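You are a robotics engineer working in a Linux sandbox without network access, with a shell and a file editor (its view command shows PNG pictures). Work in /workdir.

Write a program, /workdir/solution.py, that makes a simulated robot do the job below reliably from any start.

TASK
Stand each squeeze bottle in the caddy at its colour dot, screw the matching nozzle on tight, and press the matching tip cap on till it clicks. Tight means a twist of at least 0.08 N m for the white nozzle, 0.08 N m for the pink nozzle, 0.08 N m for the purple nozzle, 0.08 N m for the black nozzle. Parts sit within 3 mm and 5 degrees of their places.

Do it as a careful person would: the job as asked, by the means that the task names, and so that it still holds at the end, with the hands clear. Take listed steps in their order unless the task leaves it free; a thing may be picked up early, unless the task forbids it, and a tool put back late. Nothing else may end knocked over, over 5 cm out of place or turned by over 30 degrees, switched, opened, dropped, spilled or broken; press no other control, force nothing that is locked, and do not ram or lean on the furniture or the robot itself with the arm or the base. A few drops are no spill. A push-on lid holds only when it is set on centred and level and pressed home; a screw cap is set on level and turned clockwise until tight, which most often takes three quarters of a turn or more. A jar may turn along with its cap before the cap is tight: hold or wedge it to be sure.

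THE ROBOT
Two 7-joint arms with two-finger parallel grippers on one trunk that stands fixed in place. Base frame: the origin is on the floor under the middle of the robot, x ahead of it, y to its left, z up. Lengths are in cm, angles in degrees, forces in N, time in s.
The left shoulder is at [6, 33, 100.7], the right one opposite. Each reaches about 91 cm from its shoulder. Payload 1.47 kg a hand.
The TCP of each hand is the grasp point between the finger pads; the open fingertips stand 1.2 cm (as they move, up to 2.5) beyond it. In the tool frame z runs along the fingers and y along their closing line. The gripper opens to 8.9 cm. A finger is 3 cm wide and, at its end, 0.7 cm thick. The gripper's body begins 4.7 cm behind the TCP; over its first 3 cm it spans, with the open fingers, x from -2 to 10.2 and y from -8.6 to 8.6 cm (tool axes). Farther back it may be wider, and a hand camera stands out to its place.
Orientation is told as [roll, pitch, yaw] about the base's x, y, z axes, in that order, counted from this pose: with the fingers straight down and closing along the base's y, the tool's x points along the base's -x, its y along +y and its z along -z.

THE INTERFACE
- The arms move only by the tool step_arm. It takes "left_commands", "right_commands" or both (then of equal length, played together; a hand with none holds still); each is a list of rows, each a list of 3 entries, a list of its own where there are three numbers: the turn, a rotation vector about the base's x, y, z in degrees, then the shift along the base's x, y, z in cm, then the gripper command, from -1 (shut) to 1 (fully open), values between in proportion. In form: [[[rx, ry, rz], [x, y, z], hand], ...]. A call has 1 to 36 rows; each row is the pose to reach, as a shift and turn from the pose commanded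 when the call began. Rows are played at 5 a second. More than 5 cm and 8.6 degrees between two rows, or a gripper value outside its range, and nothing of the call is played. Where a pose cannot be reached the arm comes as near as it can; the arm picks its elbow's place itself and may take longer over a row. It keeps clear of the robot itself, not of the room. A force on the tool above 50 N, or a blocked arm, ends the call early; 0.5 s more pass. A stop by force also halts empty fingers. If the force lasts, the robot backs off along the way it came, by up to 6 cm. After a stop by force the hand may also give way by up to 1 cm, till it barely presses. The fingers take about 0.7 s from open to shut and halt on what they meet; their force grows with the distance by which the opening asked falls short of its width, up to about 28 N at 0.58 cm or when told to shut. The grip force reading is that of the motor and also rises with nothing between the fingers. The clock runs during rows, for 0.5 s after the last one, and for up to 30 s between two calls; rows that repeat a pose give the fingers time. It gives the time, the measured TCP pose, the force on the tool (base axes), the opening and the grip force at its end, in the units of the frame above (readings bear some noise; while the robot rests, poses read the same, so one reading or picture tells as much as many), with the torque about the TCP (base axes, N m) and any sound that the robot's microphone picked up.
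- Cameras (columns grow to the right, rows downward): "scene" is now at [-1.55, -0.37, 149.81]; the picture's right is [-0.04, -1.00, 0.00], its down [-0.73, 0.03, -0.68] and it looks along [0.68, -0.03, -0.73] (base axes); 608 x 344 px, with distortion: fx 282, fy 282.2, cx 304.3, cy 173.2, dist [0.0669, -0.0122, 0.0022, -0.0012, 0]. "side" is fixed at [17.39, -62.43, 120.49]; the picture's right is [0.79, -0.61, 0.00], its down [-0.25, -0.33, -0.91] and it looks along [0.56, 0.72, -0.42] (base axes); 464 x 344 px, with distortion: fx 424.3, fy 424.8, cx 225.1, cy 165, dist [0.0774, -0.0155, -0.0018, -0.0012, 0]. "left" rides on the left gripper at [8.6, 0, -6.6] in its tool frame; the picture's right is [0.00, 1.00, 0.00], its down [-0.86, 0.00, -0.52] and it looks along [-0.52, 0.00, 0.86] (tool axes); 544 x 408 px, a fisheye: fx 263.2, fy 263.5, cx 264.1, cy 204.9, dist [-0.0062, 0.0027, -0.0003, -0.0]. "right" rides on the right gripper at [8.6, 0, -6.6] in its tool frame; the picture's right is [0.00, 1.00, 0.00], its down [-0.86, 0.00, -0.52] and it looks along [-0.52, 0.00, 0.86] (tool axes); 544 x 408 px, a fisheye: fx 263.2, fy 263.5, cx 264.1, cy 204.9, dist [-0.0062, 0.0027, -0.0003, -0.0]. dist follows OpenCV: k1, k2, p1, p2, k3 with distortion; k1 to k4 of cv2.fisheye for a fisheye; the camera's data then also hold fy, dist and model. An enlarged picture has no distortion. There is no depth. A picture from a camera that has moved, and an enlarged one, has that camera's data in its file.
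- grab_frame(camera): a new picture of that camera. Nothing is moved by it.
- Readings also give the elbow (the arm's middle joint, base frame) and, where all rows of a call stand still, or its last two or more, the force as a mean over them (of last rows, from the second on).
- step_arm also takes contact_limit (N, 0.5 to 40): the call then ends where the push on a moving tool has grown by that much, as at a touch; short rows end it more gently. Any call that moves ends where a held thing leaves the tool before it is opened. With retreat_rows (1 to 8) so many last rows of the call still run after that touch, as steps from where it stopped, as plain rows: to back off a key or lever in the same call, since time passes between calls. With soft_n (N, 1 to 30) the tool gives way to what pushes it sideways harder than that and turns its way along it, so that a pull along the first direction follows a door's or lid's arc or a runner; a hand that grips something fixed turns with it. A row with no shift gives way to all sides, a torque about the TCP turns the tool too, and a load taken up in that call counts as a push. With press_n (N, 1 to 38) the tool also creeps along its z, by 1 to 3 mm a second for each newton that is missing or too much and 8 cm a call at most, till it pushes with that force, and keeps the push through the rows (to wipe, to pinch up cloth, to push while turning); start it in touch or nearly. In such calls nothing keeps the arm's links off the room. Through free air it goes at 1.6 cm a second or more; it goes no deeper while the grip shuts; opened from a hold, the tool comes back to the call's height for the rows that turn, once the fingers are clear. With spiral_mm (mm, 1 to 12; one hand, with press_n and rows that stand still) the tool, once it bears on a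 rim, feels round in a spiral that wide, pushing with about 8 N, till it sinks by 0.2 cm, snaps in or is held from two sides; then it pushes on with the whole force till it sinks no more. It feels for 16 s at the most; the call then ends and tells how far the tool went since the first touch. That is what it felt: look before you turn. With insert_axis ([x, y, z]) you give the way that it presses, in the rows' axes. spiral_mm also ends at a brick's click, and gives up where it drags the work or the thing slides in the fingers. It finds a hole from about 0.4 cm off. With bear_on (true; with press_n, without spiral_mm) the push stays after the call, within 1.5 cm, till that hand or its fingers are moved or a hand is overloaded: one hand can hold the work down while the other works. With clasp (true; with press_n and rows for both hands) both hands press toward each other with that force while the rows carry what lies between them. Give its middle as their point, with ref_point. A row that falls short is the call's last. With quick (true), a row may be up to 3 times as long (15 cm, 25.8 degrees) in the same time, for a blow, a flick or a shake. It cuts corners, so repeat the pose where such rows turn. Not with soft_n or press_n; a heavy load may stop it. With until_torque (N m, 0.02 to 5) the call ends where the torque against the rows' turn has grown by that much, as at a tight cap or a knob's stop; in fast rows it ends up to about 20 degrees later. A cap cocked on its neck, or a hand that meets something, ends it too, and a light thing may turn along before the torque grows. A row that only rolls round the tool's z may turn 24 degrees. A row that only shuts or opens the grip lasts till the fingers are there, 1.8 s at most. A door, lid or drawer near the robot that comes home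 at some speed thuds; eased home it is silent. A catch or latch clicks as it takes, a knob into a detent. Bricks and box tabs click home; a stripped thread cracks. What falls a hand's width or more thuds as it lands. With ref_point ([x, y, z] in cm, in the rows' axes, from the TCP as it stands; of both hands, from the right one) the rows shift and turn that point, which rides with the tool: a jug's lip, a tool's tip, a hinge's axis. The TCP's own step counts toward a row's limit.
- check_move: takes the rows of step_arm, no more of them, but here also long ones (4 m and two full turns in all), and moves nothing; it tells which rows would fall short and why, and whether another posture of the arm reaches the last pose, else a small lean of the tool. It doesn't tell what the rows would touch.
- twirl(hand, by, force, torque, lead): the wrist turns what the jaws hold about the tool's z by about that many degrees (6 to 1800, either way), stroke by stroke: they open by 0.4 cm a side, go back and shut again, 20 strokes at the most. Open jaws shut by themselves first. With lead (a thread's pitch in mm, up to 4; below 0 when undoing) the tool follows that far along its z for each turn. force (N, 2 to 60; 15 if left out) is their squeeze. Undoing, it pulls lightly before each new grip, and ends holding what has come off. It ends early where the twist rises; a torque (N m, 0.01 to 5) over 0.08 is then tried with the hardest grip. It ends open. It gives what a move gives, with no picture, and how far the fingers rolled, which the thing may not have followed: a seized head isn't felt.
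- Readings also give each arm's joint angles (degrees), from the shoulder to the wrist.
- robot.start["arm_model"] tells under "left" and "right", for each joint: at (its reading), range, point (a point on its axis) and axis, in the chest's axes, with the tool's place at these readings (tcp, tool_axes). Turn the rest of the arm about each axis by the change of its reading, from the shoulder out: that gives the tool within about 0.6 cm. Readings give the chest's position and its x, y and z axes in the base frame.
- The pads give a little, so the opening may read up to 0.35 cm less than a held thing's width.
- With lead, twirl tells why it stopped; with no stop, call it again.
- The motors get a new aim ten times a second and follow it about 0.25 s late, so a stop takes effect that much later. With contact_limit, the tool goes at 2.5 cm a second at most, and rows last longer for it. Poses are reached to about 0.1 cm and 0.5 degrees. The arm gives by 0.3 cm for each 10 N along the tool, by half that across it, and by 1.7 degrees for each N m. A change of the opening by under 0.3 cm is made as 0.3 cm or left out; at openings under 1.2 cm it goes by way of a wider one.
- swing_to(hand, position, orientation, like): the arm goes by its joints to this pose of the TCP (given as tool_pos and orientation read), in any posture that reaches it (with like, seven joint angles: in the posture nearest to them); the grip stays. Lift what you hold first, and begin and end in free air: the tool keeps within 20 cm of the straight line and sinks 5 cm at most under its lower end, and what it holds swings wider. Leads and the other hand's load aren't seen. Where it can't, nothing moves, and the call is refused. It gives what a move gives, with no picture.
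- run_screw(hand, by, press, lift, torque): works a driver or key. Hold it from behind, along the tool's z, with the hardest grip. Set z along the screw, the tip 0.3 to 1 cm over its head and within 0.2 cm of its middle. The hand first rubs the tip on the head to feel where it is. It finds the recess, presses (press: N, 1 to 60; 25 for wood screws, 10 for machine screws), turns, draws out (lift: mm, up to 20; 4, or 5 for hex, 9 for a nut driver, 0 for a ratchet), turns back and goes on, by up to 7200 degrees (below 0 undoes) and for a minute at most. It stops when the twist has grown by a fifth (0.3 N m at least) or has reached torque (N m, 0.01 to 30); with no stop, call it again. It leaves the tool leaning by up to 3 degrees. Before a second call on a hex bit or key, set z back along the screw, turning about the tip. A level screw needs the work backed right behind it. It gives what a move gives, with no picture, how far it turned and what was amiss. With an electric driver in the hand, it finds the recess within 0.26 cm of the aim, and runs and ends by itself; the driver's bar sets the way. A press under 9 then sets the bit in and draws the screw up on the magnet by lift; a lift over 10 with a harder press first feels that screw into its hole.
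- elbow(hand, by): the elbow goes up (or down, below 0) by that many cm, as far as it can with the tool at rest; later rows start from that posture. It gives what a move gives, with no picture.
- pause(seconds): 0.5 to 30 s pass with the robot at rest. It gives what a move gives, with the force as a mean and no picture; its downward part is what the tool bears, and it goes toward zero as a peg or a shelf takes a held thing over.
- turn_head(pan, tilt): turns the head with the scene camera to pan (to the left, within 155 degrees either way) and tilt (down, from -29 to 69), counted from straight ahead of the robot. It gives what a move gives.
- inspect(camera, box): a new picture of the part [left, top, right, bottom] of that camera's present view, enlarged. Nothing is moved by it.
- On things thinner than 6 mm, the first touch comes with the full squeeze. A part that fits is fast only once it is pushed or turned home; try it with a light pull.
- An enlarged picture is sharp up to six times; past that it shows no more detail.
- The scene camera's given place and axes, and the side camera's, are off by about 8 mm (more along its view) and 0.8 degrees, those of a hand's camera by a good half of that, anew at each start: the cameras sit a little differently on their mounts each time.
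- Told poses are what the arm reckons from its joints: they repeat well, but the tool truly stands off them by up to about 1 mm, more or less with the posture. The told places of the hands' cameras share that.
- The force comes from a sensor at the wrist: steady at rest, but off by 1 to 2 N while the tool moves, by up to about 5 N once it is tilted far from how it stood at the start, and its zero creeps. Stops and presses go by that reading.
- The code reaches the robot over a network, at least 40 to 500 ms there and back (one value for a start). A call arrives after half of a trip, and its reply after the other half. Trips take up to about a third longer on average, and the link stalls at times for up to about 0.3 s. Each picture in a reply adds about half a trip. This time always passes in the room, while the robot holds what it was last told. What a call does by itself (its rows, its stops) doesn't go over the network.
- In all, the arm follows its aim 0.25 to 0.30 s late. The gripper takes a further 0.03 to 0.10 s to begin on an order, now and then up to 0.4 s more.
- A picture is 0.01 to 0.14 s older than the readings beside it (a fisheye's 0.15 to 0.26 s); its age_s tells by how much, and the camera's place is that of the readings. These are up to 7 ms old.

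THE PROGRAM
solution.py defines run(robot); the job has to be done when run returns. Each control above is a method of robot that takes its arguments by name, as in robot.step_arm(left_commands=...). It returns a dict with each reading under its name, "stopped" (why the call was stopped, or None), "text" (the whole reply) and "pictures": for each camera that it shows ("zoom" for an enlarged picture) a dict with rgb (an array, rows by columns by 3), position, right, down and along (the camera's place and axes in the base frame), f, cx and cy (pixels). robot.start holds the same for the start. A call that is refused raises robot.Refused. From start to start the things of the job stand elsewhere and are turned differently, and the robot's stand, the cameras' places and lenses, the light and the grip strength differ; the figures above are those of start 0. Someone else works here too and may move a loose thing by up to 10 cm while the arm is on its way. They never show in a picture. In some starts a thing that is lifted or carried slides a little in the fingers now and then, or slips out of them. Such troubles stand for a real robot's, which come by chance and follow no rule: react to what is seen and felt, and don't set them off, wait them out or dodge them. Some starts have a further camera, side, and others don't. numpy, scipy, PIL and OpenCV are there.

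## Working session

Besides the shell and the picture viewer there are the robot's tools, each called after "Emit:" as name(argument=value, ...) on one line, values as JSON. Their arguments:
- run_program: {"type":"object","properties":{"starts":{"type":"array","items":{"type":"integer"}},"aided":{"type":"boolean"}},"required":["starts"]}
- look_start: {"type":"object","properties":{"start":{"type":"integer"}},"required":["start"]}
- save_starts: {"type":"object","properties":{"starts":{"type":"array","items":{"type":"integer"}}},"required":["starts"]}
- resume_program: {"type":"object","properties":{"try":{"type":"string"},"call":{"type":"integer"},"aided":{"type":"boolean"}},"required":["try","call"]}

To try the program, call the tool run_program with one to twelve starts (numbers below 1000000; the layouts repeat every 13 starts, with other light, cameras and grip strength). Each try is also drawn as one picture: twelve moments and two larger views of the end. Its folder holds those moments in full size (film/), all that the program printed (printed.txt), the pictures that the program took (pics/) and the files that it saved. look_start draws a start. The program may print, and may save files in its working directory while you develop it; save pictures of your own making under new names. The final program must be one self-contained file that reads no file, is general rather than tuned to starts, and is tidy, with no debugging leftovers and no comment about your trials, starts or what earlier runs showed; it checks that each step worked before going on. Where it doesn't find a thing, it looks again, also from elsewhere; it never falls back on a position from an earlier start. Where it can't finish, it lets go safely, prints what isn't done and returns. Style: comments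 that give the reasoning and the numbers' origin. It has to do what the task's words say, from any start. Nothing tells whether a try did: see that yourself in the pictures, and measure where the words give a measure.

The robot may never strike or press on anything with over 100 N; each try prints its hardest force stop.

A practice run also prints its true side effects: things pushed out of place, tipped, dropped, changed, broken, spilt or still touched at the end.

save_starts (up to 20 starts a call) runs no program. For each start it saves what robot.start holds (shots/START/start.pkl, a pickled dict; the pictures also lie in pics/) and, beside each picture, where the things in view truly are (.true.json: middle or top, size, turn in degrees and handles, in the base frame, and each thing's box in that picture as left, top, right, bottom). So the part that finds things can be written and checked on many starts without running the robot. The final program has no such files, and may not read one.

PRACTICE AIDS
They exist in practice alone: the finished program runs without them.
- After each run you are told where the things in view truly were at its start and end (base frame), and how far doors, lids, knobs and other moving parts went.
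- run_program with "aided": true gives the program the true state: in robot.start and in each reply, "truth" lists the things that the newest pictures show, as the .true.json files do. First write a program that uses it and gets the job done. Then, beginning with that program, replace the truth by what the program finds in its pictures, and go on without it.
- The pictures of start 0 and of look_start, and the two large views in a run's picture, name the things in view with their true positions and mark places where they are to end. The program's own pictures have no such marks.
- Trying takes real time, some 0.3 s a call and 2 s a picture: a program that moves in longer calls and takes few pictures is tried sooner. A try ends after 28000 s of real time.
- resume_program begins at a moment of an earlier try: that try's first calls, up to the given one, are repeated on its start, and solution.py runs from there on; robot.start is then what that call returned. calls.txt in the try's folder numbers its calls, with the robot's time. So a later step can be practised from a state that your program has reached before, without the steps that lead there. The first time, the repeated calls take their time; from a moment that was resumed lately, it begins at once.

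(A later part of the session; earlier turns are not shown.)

Emit:
run_program(starts=[0,1,2,3,4,5], aided=true)

```text
start 0: the program ran to its end; ended at 39 s after 36 calls; force stops 0; side effects: none; picture: runs/013_start0/film.png
truly, at the start (base frame, cm): bottle caddy middle [80.0, 0.0, 75.6], turned -82.0 degrees; white squeeze bottle middle [70.5, -9.7, 77.8], turned -172.0 degrees; pink squeeze bottle middle [70.6, -2.0, 77.8], turned -103.0 degrees; purple squeeze bottle middle [61.8, -23.6, 77.8], turned -7.0 degrees; black squeeze bottle middle [53.5, 14.8, 77.8], turned 90.0 degrees; white nozzle middle [71.0, -15.1, 75.7], turned 179.0 degrees; white tip cap middle [59.2, -6.5, 74.7], turned 108.0 degrees; pink nozzle middle [60.0, -11.7, 75.3], turned -81.0 degrees; pink tip cap middle [62.4, 1.7, 74.7], turned 167.0 degrees; purple nozzle middle [71.2, 17.2, 75.3], turned 170.0 degrees; purple tip cap middle [49.0, -23.2, 74.7], turned -96.0 degrees; black nozzle middle [62.6, 10.5, 75.3], turned 48.0 degrees; black tip cap middle [50.4, -8.1, 74.7], turned -90.0 degrees; green dosing cup middle [54.2, -29.8, 76.0], turned 180.0 degrees; green dosing cup middle [54.2, -36.4, 76.0], turned 180.0 degrees; green dosing cup middle [54.2, -43.0, 76.0], turned 180.0 degrees
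truly, at the end (base frame, cm): bottle caddy middle [80.0, 0.0, 75.6], turned -82.0 degrees; white squeeze bottle middle [70.5, -9.7, 77.8], turned -172.0 degrees; pink squeeze bottle middle [70.6, -2.0, 77.8], turned -103.0 degrees; purple squeeze bottle middle [61.8, -23.6, 77.8], turned -7.0 degrees; black squeeze bottle middle [53.5, 14.8, 77.8], turned 90.0 degrees; white nozzle middle [71.0, -15.1, 75.7], turned 179.0 degrees; white tip cap middle [59.2, -6.5, 74.7], turned 108.0 degrees; pink nozzle middle [60.0, -11.7, 75.3], turned -81.0 degrees; pink tip cap middle [62.4, 1.7, 74.7], turned 167.0 degrees; purple nozzle middle [71.2, 17.2, 75.3], turned 170.0 degrees; purple tip cap middle [49.0, -23.2, 74.7], turned -96.0 degrees; black nozzle middle [62.6, 10.5, 75.3], turned 48.0 degrees; black tip cap middle [50.4, -8.1, 74.7], turned -90.0 degrees; label card middle [62.0, 43.0, 91.1], turned -90.0 degrees; green dosing cup middle [54.2, -49.6, 76.0], turned 180.0 degrees; green dosing cup middle [54.2, -43.0, 76.0], turned 180.0 degrees
[5] travel(2) l p[ 32.99  48.06 110.  ] az20.0 ln15.2 w8.88 gf0.0 F[-0.2 -0.2 -0.3] M[0.04 0.   0.01] q[-31 -46   0 137   3  74 -12] 
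[12] travel(2) r p[ 62.05   5.03 105.88] az-0.2 ln31.0 w8.88 gf0.0 F[-0.3  0.5  1.2] M[-0.08  0.05 -0.05] q[ 38  22   2  84 -25  53  51] 
[24] travel(2) r p[ 32.93 -48.07 109.97] az-19.8 ln15.2 w8.83 gf0.1 F[-0.1  0.3  0.3] M[-0.04  0.   -0.02] q[-32 -46   0 137   3  74 -12] 
[27] travel(2) l p[ 61.98   4.84 105.92] az-0.2 ln30.8 w8.88 gf0.1 F[ 0.4 -0.3 -0.1] M[0.05 0.08 0.02] q[ 35  10  -4 100 -21  45  42] 
[39] travel(2) l p[ 33.07  47.98 110.02] az19.8 ln15.0 w8.88 gf0.0 F[ 0.7 -0.4  0.2] M[0.07 0.12 0.03] q[-31 -45   0 137   3  74 -12]

start 1: the program ran to its end; ended at 40 s after 36 calls; force stops 0; side effects: none; picture: runs/013_start1/film.png
truly, at the start (base frame, cm): bottle caddy middle [79.2, 10.0, 75.6], turned -87.0 degrees; white squeeze bottle middle [56.7, -8.4, 77.8], turned 100.0 degrees; pink squeeze bottle middle [68.8, 25.6, 77.8], turned 0.0 degrees; purple squeeze bottle middle [67.5, -7.9, 77.8], turned 105.0 degrees; black squeeze bottle middle [53.9, 25.8, 77.8], turned 36.0 degrees; white nozzle middle [69.8, 2.7, 75.3], turned -133.0 degrees; white tip cap middle [59.1, 28.5, 74.7], turned 97.0 degrees; pink nozzle middle [59.5, 2.1, 75.3], turned -177.0 degrees; pink tip cap middle [59.7, 7.8, 74.7], turned -106.0 degrees; purple nozzle middle [66.4, 18.1, 75.3], turned 153.0 degrees; purple tip cap middle [54.8, -2.1, 74.7], turned 36.0 degrees; black nozzle middle [70.6, 10.2, 75.3], turned -60.0 degrees; black tip cap middle [57.3, 12.2, 74.7], turned -98.0 degrees; green dosing cup middle [54.2, -14.8, 76.0], turned 180.0 degrees; green dosing cup middle [54.2, -21.4, 76.0], turned 180.0 degrees; green dosing cup middle [54.2, -28.0, 76.0], turned 180.0 degrees
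truly, at the end (base frame, cm): bottle caddy middle [79.2, 10.0, 75.6], turned -87.0 degrees; white squeeze bottle middle [56.7, -8.4, 77.8], turned 100.0 degrees; pink squeeze bottle middle [68.8, 25.6, 77.8], turned 0.0 degrees; purple squeeze bottle middle [67.5, -7.9, 77.8], turned 105.0 degrees; black squeeze bottle middle [53.9, 25.8, 77.8], turned 36.0 degrees; white nozzle middle [69.8, 2.7, 75.3], turned -133.0 degrees; white tip cap middle [59.1, 28.5, 74.7], turned 97.0 degrees; pink nozzle middle [59.5, 2.1, 75.3], turned -177.0 degrees; pink tip cap middle [59.7, 7.8, 74.7], turned -106.0 degrees; purple nozzle middle [66.4, 18.1, 75.3], turned 153.0 degrees; purple tip cap middle [54.8, -2.1, 74.7], turned 36.0 degrees; black nozzle middle [70.6, 10.2, 75.3], turned -60.0 degrees; black tip cap middle [57.3, 12.2, 74.7], turned -98.0 degrees; label card middle [62.0, 58.0, 91.1], turned -90.0 degrees; green dosing cup middle [54.2, -41.2, 76.0], turned 180.0 degrees; green dosing cup middle [54.2, -34.6, 76.0], turned 180.0 degrees
  planned [ 64.05 -81.65 -33.69 130.39 -53.58 112.72  48.  ]
[5]   hop off l p[ 33.03  47.99 109.96] az19.8 ln14.9 w8.88 gf0.1 F[-0.2 -0.2 -0.3] M[ 0.03 -0.05  0.03] q[ 56 -76 -35 131 -50 106  43] 
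[5] travel(2) l p[ 33.03  47.99 109.96] az19.8 ln14.9 w8.88 gf0.1 F[-0.2 -0.2 -0.3] M[ 0.03 -0.05  0.03] q[ 56 -76 -35 131 -50 106  43] 
[12] travel(2) r p[ 62.05   5.01 105.96] az-0.0 ln31.2 w8.88 gf0.1 F[0.6 0.3 0.4] M[-0.03  0.09 -0.02] q[ 38  22   2  84 -26  53  51] 
[24] travel(2) r p[ 32.97 -47.99 110.  ] az-19.9 ln15.2 w8.88 gf0.1 F[0.3 0.3 0.1] M[-0.04  0.06 -0.01] q[-31 -46   0 137   3  74 -12] 
  planned [ 36.41   9.41  -6.25 100.92 -20.47  44.28  42.  ]
[28]   hop off l p[ 62.02   4.97 105.87] az0.0 ln31.1 w8.88 gf0.0 F[ 0.  -0.2 -0.4] M[ 0.02 -0.02  0.04] q[ 40  10 -10 101 -20  44  42] 
[28] travel(2) l p[ 62.02   4.97 105.87] az0.0 ln31.1 w8.88 gf0.0 F[ 0.  -0.2 -0.4] M[ 0.02 -0.02  0.04] q[ 40  10 -10 101 -20  44  42] 
[40] travel(2) l p[ 33.09  48.   110.02] az20.0 ln14.9 w8.88 gf0.0 F[ 0.  -0.1 -0.2] M[0.03 0.   0.03] q[-32 -45   0 137   3  74 -12]

start 2: the program ran to its end; ended at 43 s after 37 calls; force stops 0; side effects: none; picture: runs/013_start2/film.png
truly, at the start (base frame, cm): bottle caddy middle [78.8, 9.7, 75.6], turned -86.0 degrees; white squeeze bottle middle [55.6, -3.1, 77.8], turned -63.0 degrees; pink squeeze bottle middle [77.2, 32.7, 77.8], turned -156.0 degrees; purple squeeze bottle middle [67.5, -0.4, 77.8], turned 13.0 degrees; black squeeze bottle middle [70.7, 34.3, 77.8], turned -16.0 degrees; white nozzle middle [70.7, 16.3, 75.3], turned 86.0 degrees; white tip cap middle [63.0, 15.2, 74.7], turned -4.0 degrees; pink nozzle middle [63.1, 5.1, 75.3], turned -90.0 degrees; pink tip cap middle [56.0, 20.8, 74.7], turned -3.0 degrees; purple nozzle middle [65.9, 26.1, 75.3], turned -170.0 degrees; purple tip cap middle [51.9, 12.0, 74.7], turned 56.0 degrees; black nozzle middle [70.0, 8.3, 75.3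], turned 16.0 degrees; black tip cap middle [52.9, 6.7, 74.7], turned -161.0 degrees; green dosing cup middle [54.2, -14.8, 76.0], turned 180.0 degrees; green dosing cup middle [54.2, -21.4, 76.0], turned 180.0 degrees; green dosing cup middle [54.2, -28.0, 76.0], turned 180.0 degrees
truly, at the end (base frame, cm): bottle caddy middle [78.8, 9.7, 75.6], turned -86.0 degrees; white squeeze bottle middle [55.6, -3.1, 77.8], turned -63.0 degrees; pink squeeze bottle middle [77.2, 32.7, 77.8], turned -156.0 degrees; purple squeeze bottle middle [67.5, -0.4, 77.8], turned 13.0 degrees; black squeeze bottle middle [70.7, 34.3, 77.8], turned -16.0 degrees; white nozzle middle [70.7, 16.3, 75.3], turned 86.0 degrees; white tip cap middle [63.0, 15.2, 74.7], turned -4.0 degrees; pink nozzle middle [63.1, 5.1, 75.3], turned -90.0 degrees; pink tip cap middle [56.0, 20.8, 74.7], turned -3.0 degrees; purple nozzle middle [65.9, 26.1, 75.3], turned -170.0 degrees; purple tip cap middle [51.9, 12.0, 74.7], turned 56.0 degrees; black nozzle middle [70.0, 8.3, 75.3], turned 16.0 degrees; black tip cap middle [52.9, 6.7, 74.7], turned -161.0 degrees; label card middle [62.0, 58.0, 91.1], turned -90.0 degrees; green dosing cup middle [54.2, -41.2, 76.0], turned 180.0 degrees; green dosing cup middle [54.2, -34.6, 76.0], turned 180.0 degrees
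[5] travel(2) l p[ 32.97  47.96 110.01] az20.0 ln15.1 w8.88 gf0.0 F[-0.3  0.3 -0.8] M[-0.06 -0.07 -0.01] q[-31 -46   0 137   3  74 -12] 
[14] travel(2) r p[ 62.05   5.02 105.9 ] az-0.1 ln30.7 w8.88 gf0.0 F[0.4 0.2 0.2] M[-0.03  0.07  0.  ] q[ 39  22   0  83 -24  53  50] 
[26] travel(2) r p[ 33.08 -48.01 110.02] az-20.1 ln15.1 w8.88 gf0.0 F[0.3 0.1 0. ] M[-0.03  0.05  0.  ] q[-31 -45   0 137   3  74 -12] 
[30] travel(2) l p[ 61.9    4.96 105.91] az0.3 ln31.0 w8.88 gf0.1 F[ 0.5  0.1 -0.2] M[-0.04  0.06 -0.01] q[ 35   9  -4 101 -21  45  43] 
[42] travel(2) l p[ 32.99  48.05 110.01] az20.1 ln15.1 w8.88 gf0.1 F[ 0.4  0.1 -0.2] M[-0.02  0.04  0.01] q[-31 -45   0 137   3  74 -12]

start 3: the program ran to its end; ended at 40 s after 36 calls; force stops 0; side effects: none; picture: runs/013_start3/film.png
truly, at the start (base frame, cm): bottle caddy middle [80.6, 17.7, 75.6], turned -86.0 degrees; white squeeze bottle middle [61.8, 8.8, 77.8], turned -176.0 degrees; pink squeeze bottle middle [73.7, 37.6, 77.8], turned -4.0 degrees; purple squeeze bottle middle [68.4, -1.9, 77.8], turned 67.0 degrees; black squeeze bottle middle [71.1, 24.0, 77.8], turned -92.0 degrees; white nozzle middle [71.4, 18.1, 75.7], turned 174.0 degrees; white tip cap middle [60.0, 23.6, 74.7], turned 22.0 degrees; pink nozzle middle [64.7, 16.5, 75.3], turned 68.0 degrees; pink tip cap middle [57.2, 37.1, 74.7], turned -140.0 degrees; purple nozzle middle [60.3, 30.0, 75.3], turned 1.0 degrees; purple tip cap middle [65.7, 4.2, 74.7], turned -86.0 degrees; black nozzle middle [55.4, 22.2, 75.3], turned 88.0 degrees; black tip cap middle [58.3, 3.4, 74.8], turned 173.0 degrees; green dosing cup middle [54.2, -9.8, 76.0], turned 180.0 degrees; green dosing cup middle [54.2, -16.4, 76.0],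 turned 180.0 degrees; label card middle [62.0, 63.0, 91.1], turned -90.0 degrees
truly, at the end (base frame, cm): bottle caddy middle [80.6, 17.7, 75.6], turned -86.0 degrees; white squeeze bottle middle [61.8, 8.8, 77.8], turned -176.0 degrees; pink squeeze bottle middle [73.7, 37.6, 77.8], turned -4.0 degrees; purple squeeze bottle middle [68.4, -1.9, 77.8], turned 67.0 degrees; black squeeze bottle middle [71.1, 24.0, 77.8], turned -92.0 degrees; white nozzle middle [71.4, 18.1, 75.7], turned 174.0 degrees; white tip cap middle [60.0, 23.6, 74.7], turned 22.0 degrees; pink nozzle middle [64.7, 16.5, 75.3], turned 68.0 degrees; pink tip cap middle [57.2, 37.1, 74.7], turned -140.0 degrees; purple nozzle middle [60.3, 30.0, 75.3], turned 1.0 degrees; purple tip cap middle [65.7, 4.2, 74.7], turned -86.0 degrees; black nozzle middle [55.4, 22.2, 75.3], turned 88.0 degrees; black tip cap middle [58.3, 3.4, 74.8], turned 173.0 degrees; label card middle [62.0, 63.0, 91.1], turned -90.0 degrees; green dosing cup middle [54.2, -36.2, 76.0], turned 180.0 degrees; green dosing cup middle [54.2, -29.6, 76.0], turned 180.0 degrees
[5] travel(2) l p[ 32.98  48.   110.01] az20.2 ln14.8 w8.88 gf0.1 F[-0.2 -0.2  0.1] M[ 0.01 -0.01  0.02] q[-31 -45   0 137   3  74 -12] 
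[12] travel(2) r p[ 62.01   5.01 105.91] az-0.1 ln30.9 w8.88 gf0.1 F[-0.2 -0.2  0.1] M[ 0.02 -0.02  0.01] q[ 37  22   2  84 -25  53  51] 
[24] travel(2) r p[ 33.03 -47.97 109.98] az-20.0 ln14.8 w8.84 gf0.0 F[0.  0.1 0.2] M[-0.01  0.01  0.  ] q[-32 -45   0 137   3  74 -12] 
[28] travel(2) l p[ 61.95   4.94 105.9 ] az0.0 ln30.8 w8.88 gf0.0 F[-0.2 -0.5 -0.3] M[ 0.05 -0.01  0.04] q[ 36  10  -5 101 -21  45  42] 
[40] travel(2) l p[ 32.99  48.02 109.99] az19.7 ln15.2 w8.88 gf0.0 F[0.  0.  0.1] M[0.   0.   0.02] q[-31 -46   0 137   3  74 -12]

start 4: the program ran to its end; ended at 38 s after 36 calls; force stops 0; side effects: none; picture: runs/013_start4/film.png
truly, at the start (base frame, cm): bottle caddy middle [81.8, 4.3, 75.6], turned -91.0 degrees; white squeeze bottle middle [58.5, -18.1, 77.8], turned 128.0 degrees; pink squeeze bottle middle [70.8, 12.9, 77.8], turned -99.0 degrees; purple squeeze bottle middle [71.4, -16.5, 77.8], turned -40.0 degrees; black squeeze bottle middle [71.6, 21.5, 77.8], turned -7.0 degrees; white nozzle middle [73.9, -5.7, 75.3], turned 175.0 degrees; white tip cap middle [70.1, -1.6, 74.8], turned -159.0 degrees; pink nozzle middle [64.3, -7.0, 75.3], turned 4.0 degrees; pink tip cap middle [60.1, 9.7, 74.7], turned -23.0 degrees; purple nozzle middle [65.8, 17.2, 75.3], turned -94.0 degrees; purple tip cap middle [66.0, -0.3, 74.7], turned -18.0 degrees; black nozzle middle [71.4, 3.6, 75.3], turned -115.0 degrees; black tip cap middle [60.5, -11.5, 74.7], turned -66.0 degrees; green dosing cup middle [59.2, -24.8, 76.0], turned 180.0 degrees; green dosing cup middle [59.2, -31.4, 76.0], turned 180.0 degrees; label card middle [67.0, 48.0, 91.1], turned -90.0 degrees
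truly, at the end (base frame, cm): bottle caddy middle [81.8, 4.3, 75.6], turned -91.0 degrees; white squeeze bottle middle [58.5, -18.1, 77.8], turned 128.0 degrees; pink squeeze bottle middle [70.8, 12.9, 77.8], turned -99.0 degrees; purple squeeze bottle middle [71.4, -16.5, 77.8], turned -40.0 degrees; black squeeze bottle middle [71.6, 21.5, 77.8], turned -7.0 degrees; white nozzle middle [73.9, -5.7, 75.3], turned 175.0 degrees; white tip cap middle [70.1, -1.6, 74.8], turned -159.0 degrees; pink nozzle middle [64.3, -7.0, 75.3], turned 4.0 degrees; pink tip cap middle [60.1, 9.7, 74.7], turned -23.0 degrees; purple nozzle middle [65.8, 17.2, 75.3], turned -94.0 degrees; purple tip cap middle [66.0, -0.3, 74.7], turned -18.0 degrees; black nozzle middle [71.4, 3.6, 75.3], turned -115.0 degrees; black tip cap middle [60.5, -11.5, 74.7], turned -66.0 degrees; label card middle [67.0, 48.0, 91.1], turned -90.0 degrees; green dosing cup middle [59.2, -51.2, 76.0], turned 180.0 degrees; green dosing cup middle [59.2, -44.6, 76.0], turned 180.0 degrees
[5] travel(2) l p[ 33.    47.97 110.03] az19.9 ln14.9 w8.88 gf0.0 F[ 0.3 -0.5 -0.2] M[0.08 0.03 0.  ] q[-31 -45   0 137   3  74 -12] 
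[12] travel(2) r p[ 62.07   5.04 105.9 ] az0.0 ln30.8 w8.88 gf0.0 F[-0.2  0.   0. ] M[-0.02 -0.02  0.01] q[ 38  22   2  83 -25  53  51] 
[23] travel(2) r p[ 32.95 -48.05 109.98] az-19.8 ln15.1 w8.85 gf0.1 F[-0.1  0.5  0.2] M[-0.09 -0.01 -0.01] q[-31 -45   0 137   3  74 -12] 
[26] travel(2) l p[ 62.     4.88 105.87] az0.1 ln30.8 w8.88 gf0.0 F[ 0.5 -0.6 -0.5] M[0.08 0.04 0.03] q[ 35  10  -5 101 -21  45  42] 
[38] travel(2) l p[ 33.02  48.02 110.03] az19.9 ln15.1 w8.85 gf0.0 F[ 0.2 -0.4 -0.3] M[0.07 0.02 0.02] q[-31 -45   0 137   3  74 -12]

start 5: the program ran to its end; ended at 42 s after 36 calls; force stops 0; side effects: none; picture: runs/013_start5/film.png
truly, at the start (base frame, cm): bottle caddy middle [76.7, 5.0, 75.6], turned -86.0 degrees; white squeeze bottle middle [67.6, -4.3, 77.8], turned -92.0 degrees; pink squeeze bottle middle [76.5, 26.2, 77.8], turned 168.0 degrees; purple squeeze bottle middle [64.4, -14.1, 77.8], turned 17.0 degrees; black squeeze bottle middle [58.9, 25.4, 77.8], turned 154.0 degrees; white nozzle middle [59.8, 9.3, 75.7], turned 171.0 degrees; white tip cap middle [54.7, 5.9, 74.7], turned -25.0 degrees; pink nozzle middle [59.4, 3.4, 75.7], turned 170.0 degrees; pink tip cap middle [64.5, 22.8, 74.7], turned -149.0 degrees; purple nozzle middle [60.4, 15.8, 75.3], turned 83.0 degrees; purple tip cap middle [57.1, -3.7, 74.7], turned -52.0 degrees; black nozzle middle [67.9, 12.4, 75.3], turned 110.0 degrees; black tip cap middle [53.5, 2.1, 74.7], turned -1.0 degrees; green dosing cup middle [54.2, -19.8, 76.0], turned 180.0 degrees; green dosing cup middle [54.2, -26.4, 76.0], turned 180.0 degrees; green dosing cup middle [54.2, -33.0, 76.0], turned 180.0 degrees
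truly, at the end (base frame, cm): bottle caddy middle [76.7, 5.0, 75.6], turned -86.0 degrees; white squeeze bottle middle [67.6, -4.3, 77.8], turned -92.0 degrees; pink squeeze bottle middle [76.5, 26.2, 77.8], turned 168.0 degrees; purple squeeze bottle middle [64.4, -14.1, 77.8], turned 17.0 degrees; black squeeze bottle middle [58.9, 25.4, 77.8], turned 154.0 degrees; white nozzle middle [59.8, 9.3, 75.7], turned 171.0 degrees; white tip cap middle [54.7, 5.9, 74.7], turned -25.0 degrees; pink nozzle middle [59.4, 3.4, 75.7], turned 170.0 degrees; pink tip cap middle [64.5, 22.8, 74.7], turned -149.0 degrees; purple nozzle middle [60.4, 15.8, 75.3], turned 83.0 degrees; purple tip cap middle [57.1, -3.7, 74.7], turned -52.0 degrees; black nozzle middle [67.9, 12.4, 75.3], turned 110.0 degrees; black tip cap middle [53.5, 2.1, 74.7], turned -1.0 degrees; label card middle [62.0, 53.0, 91.1], turned -90.0 degrees; green dosing cup middle [54.2, -46.2, 76.0], turned 180.0 degrees; green dosing cup middle [54.2, -39.6, 76.0], turned 180.0 degrees
[5] travel(2) l p[ 32.98  48.04 110.05] az20.0 ln15.3 w8.87 gf0.0 F[-0.3  0.1  0.1] M[-0.01 -0.06 -0.02] q[-32 -46   0 137   3  74 -12] 
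  planned [ 47.4    5.48 -12.9  101.14 -15.24  61.78 -48.8 ]
[9]   hop off r p[ 54.44  -5.26 105.2 ] az69.4 ln19.2 w8.87 gf0.1 F[-0.2 -0.1 -0.5] M[ 0.01 -0.05  0.01] q[ 54   6 -20 101 -14  62 -49] 
[13] travel(2) r p[ 62.03   5.   105.89] az0.2 ln30.9 w8.87 gf0.0 F[-0.2 -0.4 -0.7] M[ 0.05 -0.07  0.01] q[ 38  21   1  84 -25  52  51] 
[25] travel(2) r p[ 32.99 -47.99 110.01] az-20.0 ln15.1 w8.87 gf0.2 F[-0.5 -0.2 -0.2] M[ 0.02 -0.08  0.01] q[-32 -46   0 137   3  74 -12] 
[29] travel(2) l p[ 62.12   5.1  105.94] az-0.0 ln30.9 w8.87 gf0.0 F[-0.9  0.   0.6] M[ 0.   -0.08 -0.03] q[ 35  10  -5 101 -21  45  42] 
[42] travel(2) l p[ 33.11  47.91 109.96] az19.9 ln15.3 w8.87 gf0.1 F[0.  0.1 0.1] M[-0.03  0.01 -0.02] q[-31 -46   0 137   3  74 -12]
```

```bash
cd /workdir; ls runs
```

```text
002_start1
003_start0
004_start0
005_start0
006_start0
007_start0
008_start0
009_start0
010_start0
011_start0
012_start0
013_start0
013_start1
013_start2
013_start3
013_start4
013_start5
```

```bash
cd /workdir; ls; ls src runs; cat src/a_geom.py src/b_arm.py
```

```text
dev.py
e1.py
e2.py
e3.py
e4.py
e5.py
e6.py
e7.py
e8.py
mont.py
pics
runs
shots
solution.py
src
start0
summ.py
t1.py
v
runs:
002_start1
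003_start0
004_start0
005_start0
006_start0
007_start0
008_start0
009_start0
010_start0
011_start0
012_start0
013_start0
013_start1
013_start2
013_start3
013_start4
013_start5

src:
a_geom.py
b_arm.py
k0.py
x_dev.py
import itertools
import math
import warnings

import cv2
import numpy as np
from scipy import ndimage, optimize
from scipy.spatial.transform import Rotation

UP = np.array([0.0, 0.0, 1.0])
DOWN = np.diag([-1.0, 1.0, -1.0])       # the tool's axes at orientation [0, 0, 0]


class Trouble(Exception):
    """A step did not work; the caller looks again and decides what comes next."""


# ---------------------------------------------------------------- poses (cm, degrees)

def unit(v):
    return v / np.linalg.norm(v, axis=-1, keepdims=True)


def rot(v):
    return Rotation.from_rotvec(np.radians(np.asarray(v, float))).as_matrix()


def rotvec(R):
    return np.degrees(Rotation.from_matrix(R).as_rotvec())


def pose(R, p):
    T = np.eye(4)
    T[:3, :3], T[:3, 3] = R, p
    return T


def apply(T, points):
    return np.asarray(points, float) @ T[:3, :3].T + T[:3, 3]


def shifted(T, d):
    return pose(T[:3, :3], T[:3, 3] + d)


def turned(T, v, about):
    R = rot(v)
    return pose(R @ T[:3, :3], R @ (T[:3, 3] - about) + about)


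def between(A, B, s):
    v = rotvec(B[:3, :3] @ A[:3, :3].T)
    return pose(rot(v * s) @ A[:3, :3], A[:3, 3] + (B[:3, 3] - A[:3, 3]) * s)


def heading(az):
    return np.array([math.cos(math.radians(az)), math.sin(math.radians(az)), 0.0])


def azimuth(v):
    return math.degrees(math.atan2(v[1], v[0]))


def wrap(angle, period=360.0):
    return (angle + period / 2) % period - period / 2


def tool_axes(az, lean):
    """Fingers closing level, the camera toward azimuth az, the fingers leaning that way from straight down."""
    return rot([0, 0, az]) @ rot([0, -lean, 0]) @ np.diag([1.0, -1.0, -1.0])


def spin(axis, degrees):
    """Rotation matrices about the y (1) or z (2) axis for an array of angles."""
    a = np.radians(degrees)
    i, j = (2, 0) if axis == 1 else (0, 1)
    R = np.zeros(np.shape(a) + (3, 3))
    R[..., axis, axis] = 1
    R[..., i, i] = R[..., j, j] = np.cos(a)
    R[..., j, i], R[..., i, j] = np.sin(a), -np.sin(a)
    return R


# ---------------------------------------------------------------- the arm's geometry

FULL_OPEN = 8.9
FINGER_HALF = 1.5       # a finger is 3 cm wide


def tip_reach(width):
    """How far the fingertips stand beyond the TCP: they swing on 5.5 cm links, 1.2 cm when open, 2.5 at most."""
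    return math.sqrt(5.5 ** 2 - (width / 2 - 0.87) ** 2) - 2.98


def hand_balls(width):
    """The hand as balls (x, y, z, radius) in the tool frame, after the data sheet and the cameras' pictures."""
    tip, half = tip_reach(width), width / 2
    balls = [(8.6, 0, -6.6, 2.1), (6.5, 0, -9.3, 1.2), (4.6, 0, -12, 1.2), (0, 0, -15, 4.2)]
    for s in (-1, 1):
        balls += [(x, s * (half + 0.35), tip - z, 0.35) for x in (-1.15, -0.4, 0.4, 1.15) for z in (0.35, 1.1, 1.9)]
        balls += [(x, s * (half + 0.7), tip - z, 0.75) for x in (-0.75, 0.75) for z in (2.6, 3.8, 5.0)]
        balls += [(x, s * (half + 1.6), tip - 6.4, 1.3) for x in (-0.7, 0.7)]
        balls += [(0, s * (half + 3.0), tip - 8.3, 1.3), (0, s * 1.8, -10.5, 3.9), (0, s * 1.5, -7.0, 2.2)]
    return np.array(balls, float)


class Kinematics:
    """A seven-joint arm whose joints turn about z, y, z, y, z, y, z when it stands stretched upward."""

    def __init__(self, start, hand):
        model = start["arm_model"][hand]
        chest = pose(np.array(start["chest axes"]).T, start["chest position"])
        R, t, points, axes = np.eye(3), np.zeros(3), [], []
        for point, axis, angle in zip(model["point"], model["axis"], model["at"]):      # back to all joints at zero
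            points.append(R @ point + t)
            axes.append(R @ unit(np.array(axis)))
            R = rot(-angle * axes[-1]) @ R
            t = points[-1] - R @ point
        self.sign = np.sign(np.sum(axes, axis=1))
        self.shoulder = apply(chest, points[0])
        self.upper = (points[3] - points[0]) * [1, 0, 1]
        self.fore = (points[5] - points[3]) * [1, 0, 1]
        self.wrist = (R @ model["tcp"] + t - points[5]) * [1, 0, 1]
        self.tool = np.round(R @ np.array(model["tool_axes"]).T)
        self.low, self.high = np.array(model["range"]).T
        # Folded further than this, the hand and its camera come near the arm's own links.
        self.high[3], self.low[5], self.high[5] = 150, -55, 135

    def links(self, q):
        """For postures q (n by 7): each link's turn, and the places of the elbow, the wrist and the TCP."""
        q = np.atleast_2d(q) * self.sign
        R = list(itertools.accumulate((spin(2 - i % 2, q[:, i]) for i in range(7)), np.matmul))
        elbow = self.shoulder + R[2] @ self.upper
        wrist = elbow + R[3] @ self.fore
        return R, elbow, wrist, wrist + R[5] @ self.wrist

    def tool_pose(self, q):
        R, _, _, tcp = self.links(q)
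        return pose(R[6][0] @ self.tool, tcp[0])

    def balls(self, q, hand):
        """Centres (n by m by 3) and radii of balls that cover the arm and the balls `hand` of the tool frame."""
        R, elbow, wrist, tcp = self.links(q)
        parts = [(R[3], elbow, [(0, 5, 0, 6), (0, -5, 0, 6), (-6, 0, 6, 6.5), (-7.7, 0, 13, 5.5), (-7.7, 0, 20, 5.5)]),
                 (R[4], wrist, [(0, 4, 0, 4.5), (0, -4, 0, 4.5), (0, 2, -7, 5), (0, -2, -7, 5)]),
                 (R[5], wrist, [(-7.6, 0, -0.5, 4.8), (-7.6, 0, 5, 4.4)]),
                 (R[6] @ self.tool, tcp, hand)]
        centres = [np.einsum("nij,mj->nmi", turn, np.array(b)[:, :3]) + at[:, None] for turn, at, b in parts]
        return np.concatenate(centres, axis=1), np.concatenate([np.array(b)[:, 3] for _, _, b in parts])

    def slack(self, q):
        """Degrees to the nearest joint limit."""
        return np.minimum(q - self.low, self.high - q).min(axis=-1)

    def postures(self, T):
        """All postures for the tool pose T, sampled over the last joint."""
        q7 = np.arange(-168.0, 169.0, 3.0)
        R6 = T[:3, :3] @ self.tool.T @ spin(2, -q7)
        w = T[:3, 3] - R6 @ self.wrist - self.shoulder
        a, b = np.linalg.norm(self.upper), np.linalg.norm(self.fore)
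        straight = math.atan2(self.upper[0], self.upper[2]) - math.atan2(self.fore[0], self.fore[2])
        with np.errstate(invalid="ignore", divide="ignore"):
            q4 = np.degrees(straight + np.arccos((np.sum(w * w, 1) - a * a - b * b) / (2 * a * b)))
            # The forearm keeps a fixed angle to the shoulder-wrist line, and stands square to joint 6.
            w3, f3 = unit(self.upper + spin(1, q4) @ self.fore), spin(1, q4) @ UP
            cos = np.sum(w3 * f3, 1, keepdims=True)
            n3, w, y6 = unit(f3 - cos * w3), unit(w), R6[:, :, 1]
            along = np.sum(y6 * w, 1, keepdims=True)
            e1 = unit(y6 - along * w)
            c = -cos * along / np.sqrt((1 - cos ** 2) * (1 - along ** 2))
            found = []
            for side in (-1, 1):
                n = c * e1 + side * np.sqrt(1 - c * c) * np.cross(w, e1)
                R3 = np.stack([w, n, np.cross(w, n)], 2) @ np.stack([w3, n3, np.cross(w3, n3)], 1)
                M = np.swapaxes(R3 @ spin(1, q4), 1, 2) @ R6
                q5, q6 = np.arctan2(-M[:, 0, 1], M[:, 1, 1]), np.arctan2(-M[:, 2, 0], M[:, 2, 2])
                for s in (-1, 1):
                    q123 = [np.arctan2(s * R3[:, 1, 2], s * R3[:, 0, 2]), s * np.arccos(R3[:, 2, 2]),
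                            np.arctan2(s * R3[:, 2, 1], -s * R3[:, 2, 0])]
                    found.append(np.column_stack([*np.degrees(q123), q4, *np.degrees([q5, q6]), q7]) * self.sign)
            q = np.vstack(found)
            return q[(self.slack(q) > 6) & (q[:, 3] > math.degrees(straight) + 12)]

    def follow(self, q, T):
        """The posture after a straight move from q to T with the least joint motion, as the arm's own control does."""
        for _ in range(60):
            R, elbow, wrist, tcp = (x if isinstance(x, list) else x[0] for x in self.links(q))
            error = np.r_[T[:3, 3] - tcp, 20 * np.radians(rotvec(T[:3, :3] @ (R[6][0] @ self.tool).T))]
            if np.abs(error).max() < 0.03:
                return q if self.slack(q) > 2 else None
            axes = np.array([R[i][0][:, 2 - i % 2] for i in range(7)]) * self.sign[:, None]
            at = np.array([self.shoulder] * 3 + [elbow, wrist, wrist, tcp])
            J = np.vstack([np.cross(axes, tcp - at).T, 20 * axes.T])
            dq = np.degrees(J.T @ np.linalg.solve(J @ J.T + 0.5 * np.eye(6), error))
            q = q + dq * min(1.0, 8 / np.abs(dq).max())
        return None
```

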